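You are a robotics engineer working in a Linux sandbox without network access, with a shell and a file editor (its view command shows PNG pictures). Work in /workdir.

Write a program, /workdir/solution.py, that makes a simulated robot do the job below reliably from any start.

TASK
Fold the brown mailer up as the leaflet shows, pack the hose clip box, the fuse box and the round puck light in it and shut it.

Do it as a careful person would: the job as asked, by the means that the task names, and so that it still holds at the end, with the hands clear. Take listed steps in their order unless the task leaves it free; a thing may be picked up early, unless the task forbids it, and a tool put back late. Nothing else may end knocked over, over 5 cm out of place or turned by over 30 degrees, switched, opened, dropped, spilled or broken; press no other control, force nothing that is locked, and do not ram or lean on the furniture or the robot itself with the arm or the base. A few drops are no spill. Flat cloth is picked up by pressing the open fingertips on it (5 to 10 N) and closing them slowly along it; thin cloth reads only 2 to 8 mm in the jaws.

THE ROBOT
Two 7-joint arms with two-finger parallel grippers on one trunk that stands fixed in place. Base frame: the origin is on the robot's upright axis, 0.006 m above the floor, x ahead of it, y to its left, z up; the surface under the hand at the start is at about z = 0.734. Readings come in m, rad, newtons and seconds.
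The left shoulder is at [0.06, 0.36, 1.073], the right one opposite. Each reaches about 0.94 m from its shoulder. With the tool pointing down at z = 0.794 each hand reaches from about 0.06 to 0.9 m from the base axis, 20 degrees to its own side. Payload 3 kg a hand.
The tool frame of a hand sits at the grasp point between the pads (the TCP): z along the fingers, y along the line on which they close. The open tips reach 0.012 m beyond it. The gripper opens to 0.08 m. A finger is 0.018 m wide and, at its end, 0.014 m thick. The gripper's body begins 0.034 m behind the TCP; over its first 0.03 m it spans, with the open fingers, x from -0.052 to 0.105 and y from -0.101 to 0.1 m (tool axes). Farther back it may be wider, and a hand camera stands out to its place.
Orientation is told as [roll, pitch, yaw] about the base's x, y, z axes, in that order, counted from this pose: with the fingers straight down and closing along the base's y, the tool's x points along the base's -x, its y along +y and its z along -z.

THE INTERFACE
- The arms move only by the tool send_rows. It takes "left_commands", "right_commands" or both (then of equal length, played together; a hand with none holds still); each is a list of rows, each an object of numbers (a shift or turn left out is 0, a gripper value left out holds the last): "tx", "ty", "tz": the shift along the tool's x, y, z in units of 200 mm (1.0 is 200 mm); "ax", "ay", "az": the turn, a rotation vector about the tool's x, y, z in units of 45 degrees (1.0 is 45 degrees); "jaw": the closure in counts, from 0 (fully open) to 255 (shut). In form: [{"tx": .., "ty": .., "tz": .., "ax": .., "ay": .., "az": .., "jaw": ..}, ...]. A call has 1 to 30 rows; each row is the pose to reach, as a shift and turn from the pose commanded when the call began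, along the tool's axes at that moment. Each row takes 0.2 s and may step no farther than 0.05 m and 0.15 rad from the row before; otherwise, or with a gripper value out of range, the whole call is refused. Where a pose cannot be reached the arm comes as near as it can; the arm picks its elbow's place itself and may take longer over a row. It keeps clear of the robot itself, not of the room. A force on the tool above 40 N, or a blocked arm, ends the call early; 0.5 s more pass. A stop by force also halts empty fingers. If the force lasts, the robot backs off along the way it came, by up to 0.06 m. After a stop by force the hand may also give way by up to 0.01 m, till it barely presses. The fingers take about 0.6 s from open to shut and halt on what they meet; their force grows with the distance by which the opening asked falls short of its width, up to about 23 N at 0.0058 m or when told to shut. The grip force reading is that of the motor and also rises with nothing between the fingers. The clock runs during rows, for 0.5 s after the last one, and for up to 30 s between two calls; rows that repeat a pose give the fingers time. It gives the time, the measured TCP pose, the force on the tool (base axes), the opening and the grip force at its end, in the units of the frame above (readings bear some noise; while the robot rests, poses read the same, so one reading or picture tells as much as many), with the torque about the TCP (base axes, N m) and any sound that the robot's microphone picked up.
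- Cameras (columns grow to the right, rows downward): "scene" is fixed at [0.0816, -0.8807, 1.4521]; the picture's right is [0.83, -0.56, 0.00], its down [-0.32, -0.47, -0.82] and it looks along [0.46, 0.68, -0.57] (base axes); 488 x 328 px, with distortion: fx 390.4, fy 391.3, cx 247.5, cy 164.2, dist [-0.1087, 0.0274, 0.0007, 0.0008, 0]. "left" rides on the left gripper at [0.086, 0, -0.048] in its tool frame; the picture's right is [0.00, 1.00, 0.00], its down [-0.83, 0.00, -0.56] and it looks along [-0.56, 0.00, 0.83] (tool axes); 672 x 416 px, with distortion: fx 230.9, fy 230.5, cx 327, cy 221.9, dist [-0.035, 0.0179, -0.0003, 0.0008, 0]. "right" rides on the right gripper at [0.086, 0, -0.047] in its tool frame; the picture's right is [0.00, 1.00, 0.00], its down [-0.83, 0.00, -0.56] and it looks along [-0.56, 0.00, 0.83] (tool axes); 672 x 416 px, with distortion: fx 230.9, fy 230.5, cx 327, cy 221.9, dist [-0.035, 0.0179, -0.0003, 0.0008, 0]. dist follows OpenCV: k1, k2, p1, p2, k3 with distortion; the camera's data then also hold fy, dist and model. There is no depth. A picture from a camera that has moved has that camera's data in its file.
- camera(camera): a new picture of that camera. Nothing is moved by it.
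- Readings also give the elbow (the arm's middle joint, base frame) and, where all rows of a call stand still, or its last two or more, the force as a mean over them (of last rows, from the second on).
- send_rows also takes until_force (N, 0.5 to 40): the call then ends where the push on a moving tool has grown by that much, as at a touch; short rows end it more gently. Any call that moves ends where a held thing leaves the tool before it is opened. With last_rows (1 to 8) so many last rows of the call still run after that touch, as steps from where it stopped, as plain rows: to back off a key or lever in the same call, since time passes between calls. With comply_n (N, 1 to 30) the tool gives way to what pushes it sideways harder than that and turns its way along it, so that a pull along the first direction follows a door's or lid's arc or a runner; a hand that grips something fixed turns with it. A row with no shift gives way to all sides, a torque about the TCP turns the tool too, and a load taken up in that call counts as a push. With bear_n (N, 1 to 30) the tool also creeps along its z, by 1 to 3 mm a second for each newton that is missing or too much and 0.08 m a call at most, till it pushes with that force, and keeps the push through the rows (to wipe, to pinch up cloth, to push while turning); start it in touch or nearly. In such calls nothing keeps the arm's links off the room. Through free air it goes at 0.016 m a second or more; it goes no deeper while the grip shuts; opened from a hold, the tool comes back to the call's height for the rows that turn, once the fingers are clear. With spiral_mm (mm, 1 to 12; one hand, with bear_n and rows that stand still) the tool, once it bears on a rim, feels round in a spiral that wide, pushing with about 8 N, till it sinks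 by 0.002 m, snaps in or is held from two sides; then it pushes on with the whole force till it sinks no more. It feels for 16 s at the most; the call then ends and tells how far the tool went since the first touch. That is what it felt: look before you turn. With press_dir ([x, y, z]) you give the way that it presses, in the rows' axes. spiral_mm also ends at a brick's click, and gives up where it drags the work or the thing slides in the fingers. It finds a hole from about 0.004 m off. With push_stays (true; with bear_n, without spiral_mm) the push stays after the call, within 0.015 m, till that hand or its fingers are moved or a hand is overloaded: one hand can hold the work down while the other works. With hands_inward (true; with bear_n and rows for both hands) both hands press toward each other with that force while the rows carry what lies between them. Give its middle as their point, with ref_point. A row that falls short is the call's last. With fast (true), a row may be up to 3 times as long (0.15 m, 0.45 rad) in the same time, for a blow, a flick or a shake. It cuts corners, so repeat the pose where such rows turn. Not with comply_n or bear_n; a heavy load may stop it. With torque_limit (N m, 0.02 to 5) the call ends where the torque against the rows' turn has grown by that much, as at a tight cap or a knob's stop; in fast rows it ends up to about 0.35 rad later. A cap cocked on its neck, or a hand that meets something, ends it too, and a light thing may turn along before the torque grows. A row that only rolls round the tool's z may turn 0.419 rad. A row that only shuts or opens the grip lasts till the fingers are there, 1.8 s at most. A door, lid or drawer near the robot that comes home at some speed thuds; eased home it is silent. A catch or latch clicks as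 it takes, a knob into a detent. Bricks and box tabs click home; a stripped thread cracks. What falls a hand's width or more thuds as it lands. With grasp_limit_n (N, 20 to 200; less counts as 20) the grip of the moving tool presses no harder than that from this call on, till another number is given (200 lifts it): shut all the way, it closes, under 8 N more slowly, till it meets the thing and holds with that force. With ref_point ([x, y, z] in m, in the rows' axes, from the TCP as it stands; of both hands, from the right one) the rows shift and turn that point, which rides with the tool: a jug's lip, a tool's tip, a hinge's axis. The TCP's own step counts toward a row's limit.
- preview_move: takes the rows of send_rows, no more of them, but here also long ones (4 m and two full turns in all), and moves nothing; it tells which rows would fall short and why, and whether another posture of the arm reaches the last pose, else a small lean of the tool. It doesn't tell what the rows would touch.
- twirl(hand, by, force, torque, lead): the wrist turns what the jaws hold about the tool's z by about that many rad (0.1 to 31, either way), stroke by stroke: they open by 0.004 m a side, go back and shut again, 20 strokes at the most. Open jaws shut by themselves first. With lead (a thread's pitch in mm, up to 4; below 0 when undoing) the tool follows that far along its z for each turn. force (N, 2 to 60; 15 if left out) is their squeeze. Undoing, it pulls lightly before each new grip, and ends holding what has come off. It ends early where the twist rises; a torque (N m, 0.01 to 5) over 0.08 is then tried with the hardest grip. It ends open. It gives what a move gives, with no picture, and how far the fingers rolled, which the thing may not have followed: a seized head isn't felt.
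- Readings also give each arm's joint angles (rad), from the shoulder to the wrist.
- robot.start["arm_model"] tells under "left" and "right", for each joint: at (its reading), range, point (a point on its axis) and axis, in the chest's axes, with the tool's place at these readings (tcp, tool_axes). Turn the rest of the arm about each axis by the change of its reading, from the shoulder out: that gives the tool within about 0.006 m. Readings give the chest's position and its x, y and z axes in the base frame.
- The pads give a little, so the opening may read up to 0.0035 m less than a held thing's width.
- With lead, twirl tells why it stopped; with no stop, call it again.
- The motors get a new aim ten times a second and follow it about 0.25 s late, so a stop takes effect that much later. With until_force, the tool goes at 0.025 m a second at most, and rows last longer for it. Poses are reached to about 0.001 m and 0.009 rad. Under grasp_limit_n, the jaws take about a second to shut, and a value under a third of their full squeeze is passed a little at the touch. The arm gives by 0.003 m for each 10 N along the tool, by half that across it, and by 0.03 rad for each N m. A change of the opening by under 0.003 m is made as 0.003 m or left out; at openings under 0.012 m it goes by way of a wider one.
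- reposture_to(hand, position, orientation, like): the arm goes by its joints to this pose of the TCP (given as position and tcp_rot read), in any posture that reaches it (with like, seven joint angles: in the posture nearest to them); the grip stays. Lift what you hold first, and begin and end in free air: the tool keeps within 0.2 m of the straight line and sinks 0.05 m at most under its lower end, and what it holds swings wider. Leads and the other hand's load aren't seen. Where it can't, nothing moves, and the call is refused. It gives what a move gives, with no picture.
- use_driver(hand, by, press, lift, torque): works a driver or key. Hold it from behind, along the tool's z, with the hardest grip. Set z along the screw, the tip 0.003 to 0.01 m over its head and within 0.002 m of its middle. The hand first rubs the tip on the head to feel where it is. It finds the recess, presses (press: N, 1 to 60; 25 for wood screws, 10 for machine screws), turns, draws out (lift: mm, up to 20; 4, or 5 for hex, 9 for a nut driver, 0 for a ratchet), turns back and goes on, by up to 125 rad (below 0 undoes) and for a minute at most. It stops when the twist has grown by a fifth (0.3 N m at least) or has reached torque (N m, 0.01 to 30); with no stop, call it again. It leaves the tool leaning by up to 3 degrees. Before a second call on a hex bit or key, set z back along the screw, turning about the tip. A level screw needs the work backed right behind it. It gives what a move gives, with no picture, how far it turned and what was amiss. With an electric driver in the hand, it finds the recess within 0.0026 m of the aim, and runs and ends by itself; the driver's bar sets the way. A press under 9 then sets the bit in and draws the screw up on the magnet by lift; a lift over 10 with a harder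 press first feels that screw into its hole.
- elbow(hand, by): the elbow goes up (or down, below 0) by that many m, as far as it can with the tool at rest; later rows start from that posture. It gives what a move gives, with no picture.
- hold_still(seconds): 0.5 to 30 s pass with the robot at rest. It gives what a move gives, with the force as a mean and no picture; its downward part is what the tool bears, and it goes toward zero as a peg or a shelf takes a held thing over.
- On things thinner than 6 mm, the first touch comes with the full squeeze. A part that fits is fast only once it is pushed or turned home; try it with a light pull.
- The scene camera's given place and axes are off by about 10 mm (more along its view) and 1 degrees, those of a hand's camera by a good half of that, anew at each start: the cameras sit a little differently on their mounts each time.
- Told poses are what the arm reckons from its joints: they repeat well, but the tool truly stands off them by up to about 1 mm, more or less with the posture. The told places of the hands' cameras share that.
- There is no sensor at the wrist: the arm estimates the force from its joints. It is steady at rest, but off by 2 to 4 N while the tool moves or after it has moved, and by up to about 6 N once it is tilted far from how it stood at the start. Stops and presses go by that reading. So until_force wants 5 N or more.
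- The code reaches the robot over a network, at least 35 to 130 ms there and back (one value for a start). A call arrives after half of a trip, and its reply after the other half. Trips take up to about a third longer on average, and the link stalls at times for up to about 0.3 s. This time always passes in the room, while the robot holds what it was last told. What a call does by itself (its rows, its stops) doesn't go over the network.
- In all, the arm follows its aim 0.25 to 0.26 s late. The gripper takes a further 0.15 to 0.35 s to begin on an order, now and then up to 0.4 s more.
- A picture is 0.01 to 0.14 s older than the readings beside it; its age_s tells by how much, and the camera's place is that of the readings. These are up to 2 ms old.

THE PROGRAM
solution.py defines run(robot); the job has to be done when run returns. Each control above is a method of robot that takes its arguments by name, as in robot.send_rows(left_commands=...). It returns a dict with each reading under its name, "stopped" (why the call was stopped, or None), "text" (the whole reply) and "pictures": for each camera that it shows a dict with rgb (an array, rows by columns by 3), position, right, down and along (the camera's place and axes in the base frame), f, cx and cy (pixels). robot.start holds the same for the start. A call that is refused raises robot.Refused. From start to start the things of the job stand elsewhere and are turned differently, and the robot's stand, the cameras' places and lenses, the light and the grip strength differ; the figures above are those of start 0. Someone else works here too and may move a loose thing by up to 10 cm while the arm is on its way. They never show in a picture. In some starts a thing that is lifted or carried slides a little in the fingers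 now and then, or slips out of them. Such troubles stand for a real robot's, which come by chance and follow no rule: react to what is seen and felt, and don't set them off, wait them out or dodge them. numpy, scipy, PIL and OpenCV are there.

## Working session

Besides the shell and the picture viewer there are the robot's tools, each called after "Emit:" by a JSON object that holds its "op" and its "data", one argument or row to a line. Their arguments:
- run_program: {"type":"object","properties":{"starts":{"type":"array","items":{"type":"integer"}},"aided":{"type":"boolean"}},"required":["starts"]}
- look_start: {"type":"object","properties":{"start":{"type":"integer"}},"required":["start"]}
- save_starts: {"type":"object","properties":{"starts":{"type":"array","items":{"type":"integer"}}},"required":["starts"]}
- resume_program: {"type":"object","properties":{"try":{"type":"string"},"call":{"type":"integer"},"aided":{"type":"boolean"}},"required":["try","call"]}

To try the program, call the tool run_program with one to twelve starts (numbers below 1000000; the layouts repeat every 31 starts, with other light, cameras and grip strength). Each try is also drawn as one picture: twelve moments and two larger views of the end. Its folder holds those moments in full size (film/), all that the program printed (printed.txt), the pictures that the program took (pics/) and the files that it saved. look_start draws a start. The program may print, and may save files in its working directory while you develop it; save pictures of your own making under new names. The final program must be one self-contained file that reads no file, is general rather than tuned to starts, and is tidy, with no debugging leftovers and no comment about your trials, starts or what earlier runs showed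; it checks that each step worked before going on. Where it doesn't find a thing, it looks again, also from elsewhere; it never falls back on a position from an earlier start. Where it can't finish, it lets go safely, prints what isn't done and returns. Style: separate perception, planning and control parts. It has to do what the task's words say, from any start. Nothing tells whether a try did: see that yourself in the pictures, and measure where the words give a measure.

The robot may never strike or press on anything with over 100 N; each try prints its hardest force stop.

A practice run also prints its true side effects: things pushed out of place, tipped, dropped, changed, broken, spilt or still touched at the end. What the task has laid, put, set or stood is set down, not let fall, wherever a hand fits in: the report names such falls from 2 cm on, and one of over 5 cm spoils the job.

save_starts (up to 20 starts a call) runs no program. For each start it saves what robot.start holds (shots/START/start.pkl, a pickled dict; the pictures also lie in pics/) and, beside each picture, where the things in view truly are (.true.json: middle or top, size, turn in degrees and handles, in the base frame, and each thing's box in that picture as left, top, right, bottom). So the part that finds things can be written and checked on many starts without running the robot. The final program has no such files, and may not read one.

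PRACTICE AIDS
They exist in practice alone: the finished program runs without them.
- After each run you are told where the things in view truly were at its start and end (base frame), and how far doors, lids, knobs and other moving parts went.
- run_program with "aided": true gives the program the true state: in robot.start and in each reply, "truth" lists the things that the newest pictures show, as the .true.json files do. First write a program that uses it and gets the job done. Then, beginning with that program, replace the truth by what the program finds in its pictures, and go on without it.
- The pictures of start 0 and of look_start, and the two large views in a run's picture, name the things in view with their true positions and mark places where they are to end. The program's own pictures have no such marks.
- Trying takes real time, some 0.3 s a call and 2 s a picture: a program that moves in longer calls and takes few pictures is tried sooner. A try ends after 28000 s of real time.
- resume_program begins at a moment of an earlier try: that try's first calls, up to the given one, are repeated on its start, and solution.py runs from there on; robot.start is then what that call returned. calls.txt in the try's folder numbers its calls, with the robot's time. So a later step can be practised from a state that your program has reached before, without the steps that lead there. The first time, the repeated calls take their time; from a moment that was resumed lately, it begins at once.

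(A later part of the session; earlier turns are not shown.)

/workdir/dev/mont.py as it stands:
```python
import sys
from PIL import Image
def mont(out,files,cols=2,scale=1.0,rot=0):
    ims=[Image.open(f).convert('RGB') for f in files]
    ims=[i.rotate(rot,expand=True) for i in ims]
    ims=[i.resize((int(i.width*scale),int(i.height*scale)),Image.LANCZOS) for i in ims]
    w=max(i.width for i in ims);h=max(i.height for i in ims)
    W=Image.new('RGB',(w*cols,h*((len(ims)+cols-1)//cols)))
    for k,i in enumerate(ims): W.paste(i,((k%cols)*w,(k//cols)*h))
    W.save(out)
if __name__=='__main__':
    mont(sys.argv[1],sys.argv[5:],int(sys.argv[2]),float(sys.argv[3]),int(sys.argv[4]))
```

Emit:
{"op": "run_program", "data": {
  "starts": [26,8,22,29],
  "aided": true
}}

```text
start 26: the program ran to its end; ended at 60 s after 40 calls; force stops 0; side effects: none; picture: runs/050_start26/film.png
truly, at the start (base frame, m): brown mailer middle [0.629, 0.04, 0.741], turned 70.0 degrees; hose clip box middle [0.435, -0.203, 0.749], turned -61.0 degrees; brown mailer inside top [0.625, 0.042, 0.743], turned 70.0 degrees; fuse box middle [0.589, 0.349, 0.749], turned 115.0 degrees; round puck light middle [0.404, 0.342, 0.749], turned -137.0 degrees; brown mailer left outer wall middle [0.582, -0.089, 0.741], turned to 0.0 degrees (shut 90.0, open 0.0); brown mailer left wall top middle [0.569, -0.124, 0.741], turned to 0.0 degrees (shut 90.0, open 0.0); brown mailer left back ear middle [0.494, -0.048, 0.741], turned to 0.0 degrees (shut 90.0, open 0.0); brown mailer left inner wall middle [0.557, -0.159, 0.741], turned to 0.0 degrees (shut 90.0, open 0.0); brown mailer left front ear middle [0.676, -0.114, 0.741], turned to -0.0 degrees (shut 90.0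, open 0.0); brown mailer left lid wing middle [0.405, -0.003, 0.741], turned to 0.0 degrees (shut 90.0, open 0.0); brown mailer back wall middle [0.537, 0.074, 0.741], turned to -0.0 degrees (shut 90.0, open 0.0); brown mailer right lid wing middle [0.486, 0.217, 0.741], turned to 0.0 degrees (shut 90.0, open 0.0); brown mailer right back ear middle [0.582, 0.194, 0.741], turned to 0.0 degrees (shut 90.0, open 0.0); brown mailer front wall middle [0.721, 0.007, 0.741], turned to 0.0 degrees (shut 90.0, open 0.0); brown mailer lid middle [0.446, 0.107, 0.741], turned to -0.0 degrees (shut 90.0, open 0.0)
truly, at the end (base frame, m): brown mailer middle [0.643, 0.086, 0.741], turned 67.0 degrees; hose clip box middle [0.435, -0.203, 0.749], turned -61.0 degrees; brown mailer inside top [0.639, 0.088, 0.743], turned 67.0 degrees; fuse box middle [0.589, 0.349, 0.749], turned 115.0 degrees; round puck light middle [0.404, 0.342, 0.749], turned -137.0 degrees; brown mailer right outer wall middle [0.696, 0.213, 0.741], turned to 0.0 degrees (shut 90.0, open 0.0); brown mailer right wall top middle [0.71, 0.248, 0.741], turned to 0.0 degrees (shut 90.0, open 0.0); brown mailer right front ear middle [0.781, 0.168, 0.741], turned to 0.0 degrees (shut 90.0, open 0.0); brown mailer right inner wall middle [0.724, 0.281, 0.741], turned to 0.0 degrees (shut 90.0, open 0.0); brown mailer right back ear middle [0.603, 0.242, 0.741], turned to 0.0 degrees (shut 90.0, open 0.0); brown mailer front wall middle [0.733, 0.049, 0.741], turned to 0.0 degrees (shut 90.0, open 0.0); brown mailer back wall middle [0.552, 0.124, 0.741], turned to -0.0 degrees (shut 90.0, open 0.0); brown mailer right lid wing middle [0.508, 0.27, 0.741], turned to 0.0 degrees (shut 90.0, open 0.0); brown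 mailer lid middle [0.463, 0.161, 0.741], turned to 0.0 degrees (shut 90.0, open 0.0); brown mailer left outer wall middle [0.59, -0.041, 0.741], turned to 0.0 degrees (shut 90.0, open 0.0); brown mailer left front ear middle [0.683, -0.07, 0.741], turned to 0.1 degrees (shut 90.0, open 0.0)
truly, parts that move: brown mailer left outer wall turns from 90 (shut) to 0 (open) degrees: 0 at the start, 0 to 0 on the way, 0 at the end; brown mailer left wall top turns from 90 (shut) to 0 (open) degrees: 0 at the start, 0 to 0 on the way, 0 at the end; brown mailer left back ear turns from 90 (shut) to 0 (open) degrees: 0 at the start, 0 to 0 on the way, 0 at the end; brown mailer left inner wall turns from 90 (shut) to 0 (open) degrees: 0 at the start, 0 to 0 on the way, 0 at the end; brown mailer left front ear turns from 90 (shut) to 0 (open) degrees: -0 at the start, -0 to 0.1 on the way, 0.1 at the end; brown mailer left lid wing turns from 90 (shut) to 0 (open) degrees: 0 at the start, 0 to 0 on the way, 0 at the end; brown mailer back wall turns from 90 (shut) to 0 (open) degrees: -0 at the start, -0 to -0 on the way, -0 at the end; brown mailer right lid wing turns from 90 (shut) to 0 (open) degrees: 0 at the start, 0 to 0 on the way, 0 at the end

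start 8: the program ran to its end; ended at 70 s after 44 calls; force stops 0; side effects: none; picture: runs/050_start8/film.png
truly, at the start (base frame, m): brown mailer middle [0.459, 0.024, 0.746], turned -94.0 degrees; hose clip box middle [0.568, -0.336, 0.754], turned -102.0 degrees; brown mailer inside top [0.463, 0.024, 0.747], turned -94.0 degrees; fuse box middle [0.518, 0.345, 0.753], turned -89.0 degrees; round puck light middle [0.598, 0.283, 0.753], turned -36.0 degrees; brown mailer right wall top middle [0.447, -0.15, 0.746], turned to 0.0 degrees (shut 90.0, open 0.0); brown mailer right inner wall middle [0.445, -0.187, 0.746], turned to 0.0 degrees (shut 90.0, open 0.0); brown mailer right back ear middle [0.547, -0.11, 0.746], turned to 0.0 degrees (shut 90.0, open 0.0); brown mailer right outer wall middle [0.45, -0.113, 0.746], turned to 0.0 degrees (shut 90.0, open 0.0); brown mailer left inner wall middle [0.473, 0.236, 0.746], turned to 0.0 degrees (shut 90.0, open 0.0); brown mailer right lid wing middle [0.646, -0.106, 0.746], turned to 0.0 degrees (shut 90.0, open 0.0); brown mailer left wall top middle [0.47, 0.199, 0.746], turned to 0.0 degrees (shut 90.0, open 0.0); brown mailer right front ear middle [0.354, -0.098, 0.746], turned to -0.0 degrees (shut 90.0, open 0.0); brown mailer left back ear middle [0.564, 0.147, 0.746], turned to 0.0 degrees (shut 90.0, open 0.0); brown mailer left outer wall middle [0.468, 0.162, 0.746], turned to 0.0 degrees (shut 90.0, open 0.0); brown mailer back wall middle [0.557, 0.018, 0.746], turned to -0.0 degrees (shut 90.0, open 0.0)
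truly, at the end (base frame, m): brown mailer middle [0.476, 0.15, 0.746], turned -119.0 degrees; hose clip box middle [0.568, -0.336, 0.754], turned -102.0 degrees; brown mailer inside top [0.479, 0.148, 0.748], turned -119.0 degrees; fuse box middle [0.57, 0.408, 0.753], turned -39.0 degrees; round puck light middle [0.645, 0.273, 0.754], turned -53.0 degrees; brown mailer right outer wall middle [0.41, 0.029, 0.746], turned to 0.0 degrees (shut 90.0, open 0.0); brown mailer right front ear middle [0.329, 0.084, 0.746], turned to 0.0 degrees (shut 90.0, open 0.0); brown mailer right wall top middle [0.392, -0.003, 0.746], turned to 0.4 degrees (shut 90.0, open 0.0); brown mailer right inner wall middle [0.374, -0.035, 0.746], turned to 0.1 degrees (shut 90.0, open 0.0); brown mailer front wall middle [0.39, 0.197, 0.746], turned to -0.0 degrees (shut 90.0, open 0.0); brown mailer right back ear middle [0.499, -0.009, 0.746], turned to 0.0 degrees (shut 90.0, open 0.0); brown mailer back wall middle [0.562, 0.103, 0.746], turned to 0.0 degrees (shut 90.0, open 0.0); brown mailer right lid wing middle [0.59, -0.047, 0.746], turned to 0.0 degrees (shut 90.0, open 0.0); brown mailer left front ear middle [0.453, 0.309, 0.746], turned to 0.0 degrees (shut 90.0, open 0.0); brown mailer left outer wall middle [0.542, 0.27, 0.746], turned to -0.0 degrees (shut 90.0, open 0.0); brown mailer lid middle [0.646, 0.056, 0.746], turned to -0.0 degrees (shut 90.0, open 0.0)
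truly, parts that move: brown mailer right wall top turns from 90 (shut) to 0 (open) degrees: 0 at the start, 0 to 0.4 on the way, 0.4 at the end; brown mailer right inner wall turns from 90 (shut) to 0 (open) degrees: 0 at the start, 0 to 0.1 on the way, 0.1 at the end; brown mailer right back ear turns from 90 (shut) to 0 (open) degrees: 0 at the start, 0 to 0 on the way, 0 at the end; brown mailer right outer wall turns from 90 (shut) to 0 (open) degrees: 0 at the start, 0 to 0 on the way, 0 at the end; brown mailer left inner wall turns from 90 (shut) to 0 (open) degrees: 0 at the start, 0 to 0 on the way, 0 at the end; brown mailer right lid wing turns from 90 (shut) to 0 (open) degrees: 0 at the start, 0 to 0 on the way, 0 at the end; brown mailer left wall top turns from 90 (shut) to 0 (open) degrees: 0 at the start, 0 to 0 on the way, 0 at the end; brown mailer right front ear turns from 90 (shut) to 0 (open) degrees: -0 at the start, -0 to -0 on the way, 0 at the end

start 22: the program ran to its end; ended at 66 s after 42 calls; force stops 1, the hardest at 40 N; side effects: parcel right front ear is still touched; parcel right side is still touched; picture: runs/050_start22/film.png
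truly, at the start (base frame, m): brown mailer middle [0.585, 0.063, 0.735], turned 139.0 degrees; hose clip box middle [0.713, -0.418, 0.743], turned -49.0 degrees; brown mailer inside top [0.582, 0.06, 0.737], turned 139.0 degrees; fuse box middle [0.562, 0.368, 0.743], turned -154.0 degrees; round puck light middle [0.442, 0.311, 0.743], turned 94.0 degrees; brown mailer left lid wing middle [0.546, -0.161, 0.735], turned to 0.0 degrees (shut 90.0, open 0.0); brown mailer right front ear middle [0.551, 0.221, 0.735], turned to -0.0 degrees (shut 90.0, open 0.0); brown mailer left back ear middle [0.619, -0.094, 0.735], turned to 0.0 degrees (shut 90.0, open 0.0); brown mailer lid middle [0.457, -0.084, 0.735], turned to 0.0 degrees (shut 90.0, open 0.0); brown mailer back wall middle [0.521, -0.011, 0.735], turned to -0.0 degrees (shut 90.0, open 0.0); brown mailer front wall middle [0.649, 0.137, 0.735], turned to 0.0 degrees (shut 90.0, open 0.0); brown mailer tuck flap middle [0.397, -0.154, 0.735], turned to -0.0 degrees (shut 90.0, open 0.0); brown mailer left outer wall middle [0.689, -0.027, 0.735], turned to 0.0 degrees (shut 90.0, open 0.0); brown mailer left wall top middle [0.717, -0.051, 0.735], turned to 0.0 degrees (shut 90.0, open 0.0); brown mailer right outer wall middle [0.481, 0.153, 0.735], turned to 0.0 degrees (shut 90.0, open 0.0); brown mailer right wall top middle [0.453, 0.178, 0.735], turned to 0.0 degrees (shut 90.0, open 0.0)
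truly, at the end (base frame, m): brown mailer middle [0.622, 0.053, 0.735], turned 118.0 degrees; hose clip box middle [0.713, -0.418, 0.743], turned -49.0 degrees; brown mailer inside top [0.619, 0.051, 0.737], turned 118.0 degrees; fuse box middle [0.562, 0.368, 0.743], turned -154.0 degrees; round puck light middle [0.442, 0.311, 0.743], turned 94.0 degrees; brown mailer right outer wall middle [0.557, 0.174, 0.735], turned to -0.0 degrees (shut 90.0, open 0.0); brown mailer right wall top middle [0.539, 0.206, 0.735], turned to 0.1 degrees (shut 90.0, open 0.0); brown mailer right front ear middle [0.646, 0.212, 0.735], turned to -0.0 degrees (shut 90.0, open 0.0); brown mailer right inner wall middle [0.522, 0.239, 0.735], turned to 0.0 degrees (shut 90.0, open 0.0); brown mailer right back ear middle [0.476, 0.12, 0.735], turned to 0.0 degrees (shut 90.0, open 0.0); brown mailer front wall middle [0.708, 0.099, 0.735], turned to 0.0 degrees (shut 90.0, open 0.0); brown mailer back wall middle [0.536, 0.006, 0.735], turned to -0.0 degrees (shut 90.0, open 0.0); brown mailer right lid wing middle [0.395, 0.063, 0.735], turned to 0.0 degrees (shut 90.0, open 0.0); brown mailer lid middle [0.451, -0.04, 0.735], turned to 0.0 degrees (shut 90.0, open 0.0); brown mailer left outer wall middle [0.688, -0.068, 0.735], turned to 0.0 degrees (shut 90.0, open 0.0); brown mailer left front ear middle [0.769, -0.015, 0.735], turned to 0.0 degrees (shut 90.0, open 0.0)
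truly, parts that move: brown mailer left lid wing turns from 90 (shut) to 0 (open) degrees: 0 at the start, 0 to 0 on the way, 0 at the end; brown mailer right front ear turns from 90 (shut) to 0 (open) degrees: -0 at the start, -0 to -0 on the way, -0 at the end; brown mailer left back ear turns from 90 (shut) to 0 (open) degrees: 0 at the start, 0 to 0 on the way, 0 at the end; brown mailer lid turns from 90 (shut) to 0 (open) degrees: 0 at the start, 0 to 0 on the way, 0 at the end; brown mailer back wall turns from 90 (shut) to 0 (open) degrees: -0 at the start, -0 to -0 on the way, -0 at the end; brown mailer front wall turns from 90 (shut) to 0 (open) degrees: 0 at the start, 0 to 0 on the way, 0 at the end; brown mailer tuck flap turns from 90 (shut) to 0 (open) degrees: -0 at the start, -0 to -0 on the way, -0 at the end; brown mailer left outer wall turns from 90 (shut) to 0 (open) degrees: 0 at the start, 0 to 0 on the way, 0 at the end

start 29: the program ran to its end; ended at 69 s after 44 calls; force stops 0; side effects: none; picture: runs/050_start29/film.png
truly, at the start (base frame, m): brown mailer middle [0.389, 0.01, 0.748], turned -76.0 degrees; hose clip box middle [0.372, -0.443, 0.756], turned 96.0 degrees; brown mailer inside top [0.393, 0.011, 0.75], turned -76.0 degrees; fuse box middle [0.654, 0.252, 0.756], turned -152.0 degrees; round puck light middle [0.382, 0.369, 0.756], turned -11.0 degrees; brown mailer left lid wing middle [0.552, 0.17, 0.748], turned to 0.0 degrees (shut 90.0, open 0.0); mailer leaflet middle [0.693, -0.355, 0.879], turned -75.0 degrees; brown mailer left back ear middle [0.453, 0.158, 0.748], turned to 0.0 degrees (shut 90.0, open 0.0); brown mailer right lid wing middle [0.607, -0.058, 0.748], turned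 to 0.0 degrees (shut 90.0, open 0.0); brown mailer tuck flap middle [0.669, 0.078, 0.748], turned to -0.0 degrees (shut 90.0, open 0.0); brown mailer right back ear middle [0.514, -0.092, 0.748], turned to 0.0 degrees (shut 90.0, open 0.0); brown mailer lid middle [0.578, 0.056, 0.748], turned to -0.0 degrees (shut 90.0, open 0.0); brown mailer left inner wall middle [0.34, 0.216, 0.748], turned to 0.0 degrees (shut 90.0, open 0.0); brown mailer left wall top middle [0.348, 0.18, 0.748], turned to 0.0 degrees (shut 90.0, open 0.0); brown mailer right inner wall middle [0.439, -0.195, 0.748], turned to 0.0 degrees (shut 90.0, open 0.0); brown mailer left outer wall middle [0.357, 0.144, 0.748], turned to 0.0 degrees (shut 90.0, open 0.0)
truly, at the end (base frame, m): brown mailer middle [0.405, 0.143, 0.748], turned -112.0 degrees; hose clip box middle [0.372, -0.443, 0.756], turned 96.0 degrees; brown mailer inside top [0.409, 0.142, 0.75], turned -112.0 degrees; fuse box middle [0.654, 0.252, 0.756], turned -152.0 degrees; brown mailer right outer wall middle [0.354, 0.016, 0.748], turned to -0.0 degrees (shut 90.0, open 0.0); brown mailer right wall top middle [0.34, -0.019, 0.748], turned to 0.2 degrees (shut 90.0, open 0.0); brown mailer right front ear middle [0.267, 0.06, 0.748], turned to 0.0 degrees (shut 90.0, open 0.0); brown mailer right inner wall middle [0.326, -0.053, 0.748], turned to 0.1 degrees (shut 90.0, open 0.0); brown mailer right back ear middle [0.446, -0.013, 0.748], turned to 0.0 degrees (shut 90.0, open 0.0); brown mailer front wall middle [0.315, 0.18, 0.748], turned to 0.0 degrees (shut 90.0, open 0.0); brown mailer back wall middle [0.496, 0.106, 0.748], turned to 0.0 degrees (shut 90.0, open 0.0); brown mailer right lid wing middle [0.542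, -0.039, 0.748], turned to 0.0 degrees (shut 90.0, open 0.0); brown mailer lid middle [0.585, 0.07, 0.748], turned to -0.0 degrees (shut 90.0, open 0.0); brown mailer left front ear middle [0.364, 0.299, 0.748], turned to 0.0 degrees (shut 90.0, open 0.0); brown mailer left outer wall middle [0.457, 0.271, 0.748], turned to 0.0 degrees (shut 90.0, open 0.0); brown mailer left back ear middle [0.543, 0.226, 0.748], turned to 0.0 degrees (shut 90.0, open 0.0)
truly, parts that move: brown mailer left lid wing turns from 90 (shut) to 0 (open) degrees: 0 at the start, 0 to 0 on the way, 0 at the end; brown mailer left back ear turns from 90 (shut) to 0 (open) degrees: 0 at the start, 0 to 0 on the way, 0 at the end; brown mailer right lid wing turns from 90 (shut) to 0 (open) degrees: 0 at the start, 0 to 0 on the way, 0 at the end; brown mailer tuck flap turns from 90 (shut) to 0 (open) degrees: -0 at the start, -0 to -0 on the way, -0 at the end; brown mailer right back ear turns from 90 (shut) to 0 (open) degrees: 0 at the start, 0 to 0 on the way, 0 at the end; brown mailer lid turns from 90 (shut) to 0 (open) degrees: -0 at the start, -0 to -0 on the way, -0 at the end; brown mailer left inner wall turns from 90 (shut) to 0 (open) degrees: 0 at the start, 0 to 0 on the way, 0 at the end; brown mailer left wall top turns from 90 (shut) to 0 (open) degrees: 0 at the start, 0 to 0 on the way, 0 at the end
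```

```bash
cd /workdir; for d in runs/049*; do echo $d; cut -c1-150 $d/out.txt; done;  python3 dev/mont.py pics/a.png 3 0.7 180 $(ls runs/049_start8/pics/*.png | grep -v 000_ | grep -v scene | head -8) $(ls runs/049_start29/pics/*.png | grep -v 000_ | head -2) $(ls runs/049_start22/pics/*.png | grep -v 000_ | head -2)
```

```text
runs/049*cut: 'runs/049*/out.txt': No such file or directory
ls: cannot access 'runs/049_start8/pics/*.png': No such file or directory
ls: cannot access 'runs/049_start29/pics/*.png': No such file or directory
ls: cannot access 'runs/049_start22/pics/*.png': No such file or directory
Traceback (most recent call last):
  File "/workdir/dev/mont.py", line 12, in <module>
    mont(sys.argv[1],sys.argv[5:],int(sys.argv[2]),float(sys.argv[3]),int(sys.argv[4]))
    ~~~~^^^^^^^^^^^^^^^^^^^^^^^^^^^^^^^^^^^^^^^^^^^^^^^^^^^^^^^^^^^^^^^^^^^^^^^^^^^^^^^
  File "/workdir/dev/mont.py", line 7, in mont
    w=max(i.width for i in ims);h=max(i.height for i in ims)
ValueError: max() iterable argument is empty
```

View /workdir/pics/a.png

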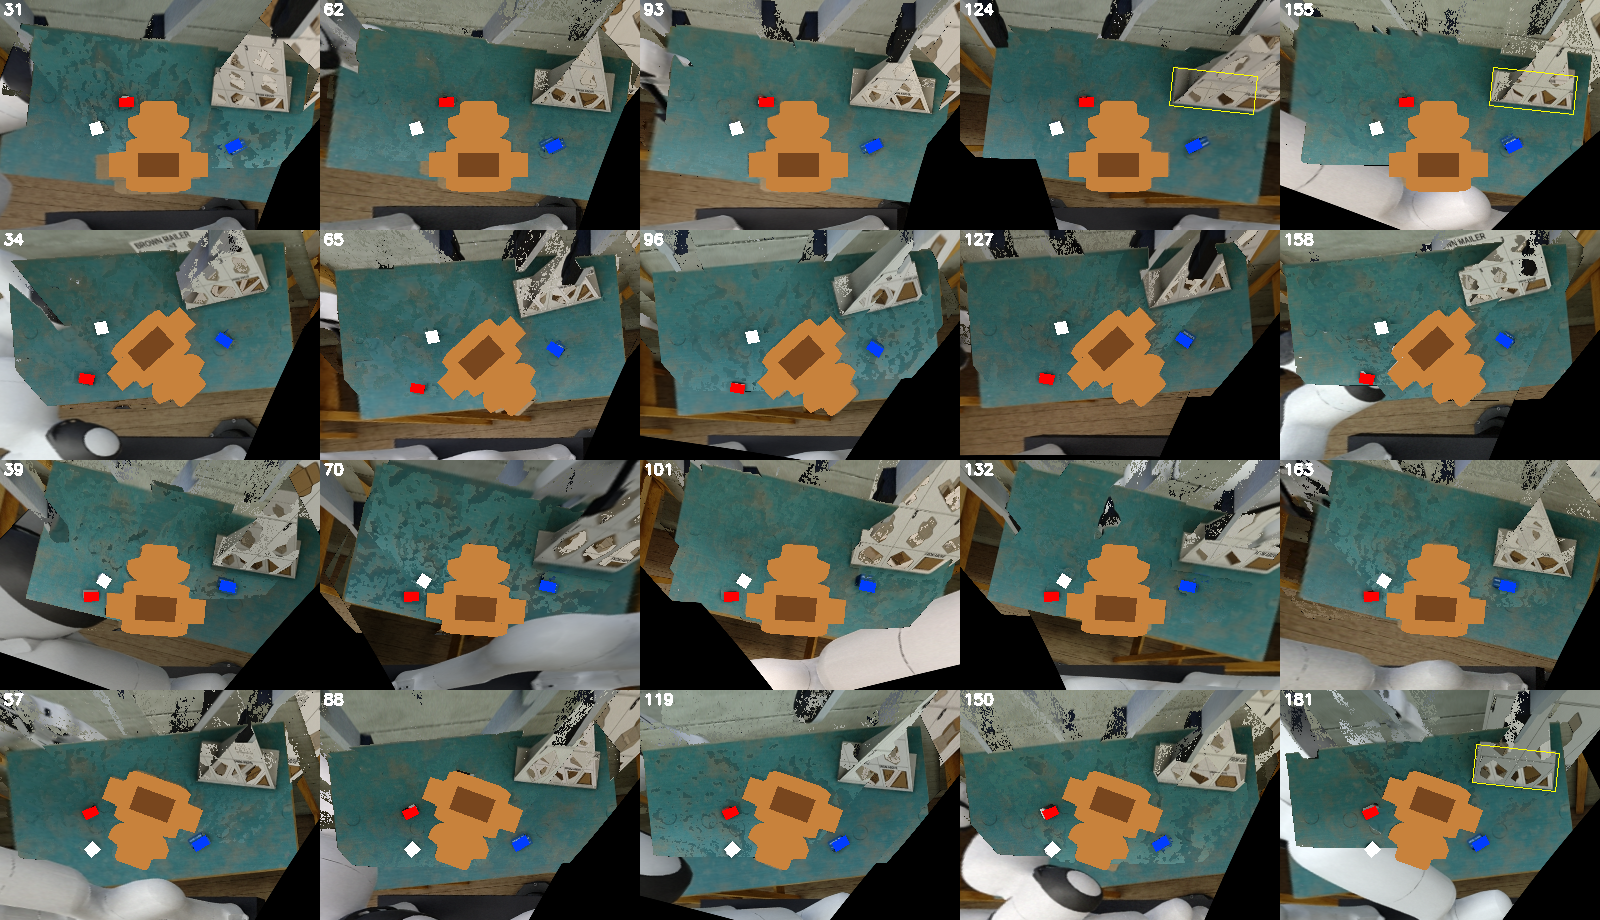

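```bash
cd /workdir && for d in runs/050*; do echo $d; cut -c1-150 $d/out.txt; done;  python3 dev/mont.py pics/a.png 3 0.7 180 $(ls runs/050_start8/pics/*.png | grep -v 000_ | grep -v scene | head -8) $(ls runs/050_start29/pics/*.png | grep -v 000_ | head -2) $(ls runs/050_start22/pics/*.png | grep -v 000_ | head -2)
```

```text
runs/050_start22
[35] bear L(40 1 15.5) F(0 -5 10) g79.9 |M -0 0 1 y-0 t0| 
[36] turn L(50 26 15.4) F(-1 -5 13) g79.9 |M -0 14 1 y-3 t0| 
[37] shift L(31 9 15.4) F(6 3 13) g80.1 |M -17 -0 1 y-3 t0| 
[38] lift L(28 6 68.2) F(0 -1 -2) g80.1 |M -17 -2 1 y-3 t0| 
[41] bear L(-0 -137 15.2) F(2 -3 10) g79.9 |M 0 -0 1 y-0 t0| 
[42] turn L(-57 -83 15.3) F(1 -3 2) g79.9 |M -1 36 1 y-18 t0|  stopped in row 12 (left hand): the force on the tool passed its limit at 40 N (the read
ABORT
runs/050_start26
[35] bear L(41 -0 15.0) F(-2 1 10) g80.0 |M 0 0 1 y160 t0| 
[36] turn L(50 22 14.8) F(-3 -4 12) g80.0 |M 11 24 1 y156 t0| 
[37] shift L(50 50 14.9) F(-1 -6 10) g79.8 |M 14 45 1 y157 t0| 
[38] lift L(50 55 68.1) F(1 -1 -0) g80.0 |M 14 46 1 y157 t0| 
ABORT
runs/050_start29
[35] bear L(40 -0 14.8) F(-2 4 10) g80.0 |M -0 -0 1 y0 t0| 
[36] turn L(50 22 14.8) F(-3 -1 12) g80.0 |M 11 25 1 y-6 t0| 
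[37] shift L(57 50 14.9) F(-3 -5 13) g79.9 |M 20 46 1 y-6 t0| 
[38] lift L(57 54 68.4) F(1 0 -1) g80.0 |M 20 47 1 y-6 t0| 
[41] bear L(1 -137 14.9) F(-1 3 11) g80.0 |M -0 -0 1 y0 t0| 
[42] turn L(-74 -48 14.9) F(-1 -5 9) g79.7 |M 8 58 1 y-28 t0| 
[43] shift L(-70 -18 14.9) F(-1 -5 12) g79.7 |M 18 79 1 y-30 t0| 
[44] lift L(-71 -15 69.8) F(-0 0 -1) g80.0 |M 18 80 1 y-30 t0| 
runs/050_start8
[35] bear L(41 -0 15.8) F(-1 1 11) g80.0 |M 0 -0 2 y-0 t0| 
[36] turn L(50 22 15.7) F(-3 -4 11) g79.9 |M 10 22 2 y-5 t0| 
[37] shift L(48 52 15.6) F(-2 -5 11) g79.9 |M 10 46 2 y-5 t0| 
[38] lift L(48 54 70.2) F(0 0 -1) g80.0 |M 10 46 2 y-5 t0| 
[41] bear L(0 -137 15.6) F(-3 1 11) g80.0 |M 1 0 2 y0 t0| 
[42] turn L(-73 -47 15.8) F(-2 -6 14) g79.9 |M -11 61 2 y-18 t0| 
[43] shift L(-79 -17 15.6) F(-1 -6 12) g79.9 |M -9 80 2 y-20 t0| 
[44] lift L(-79 -14 70.2) F(0 0 -1) g80.0 |M -9 81 2 y-20 t0| 
```

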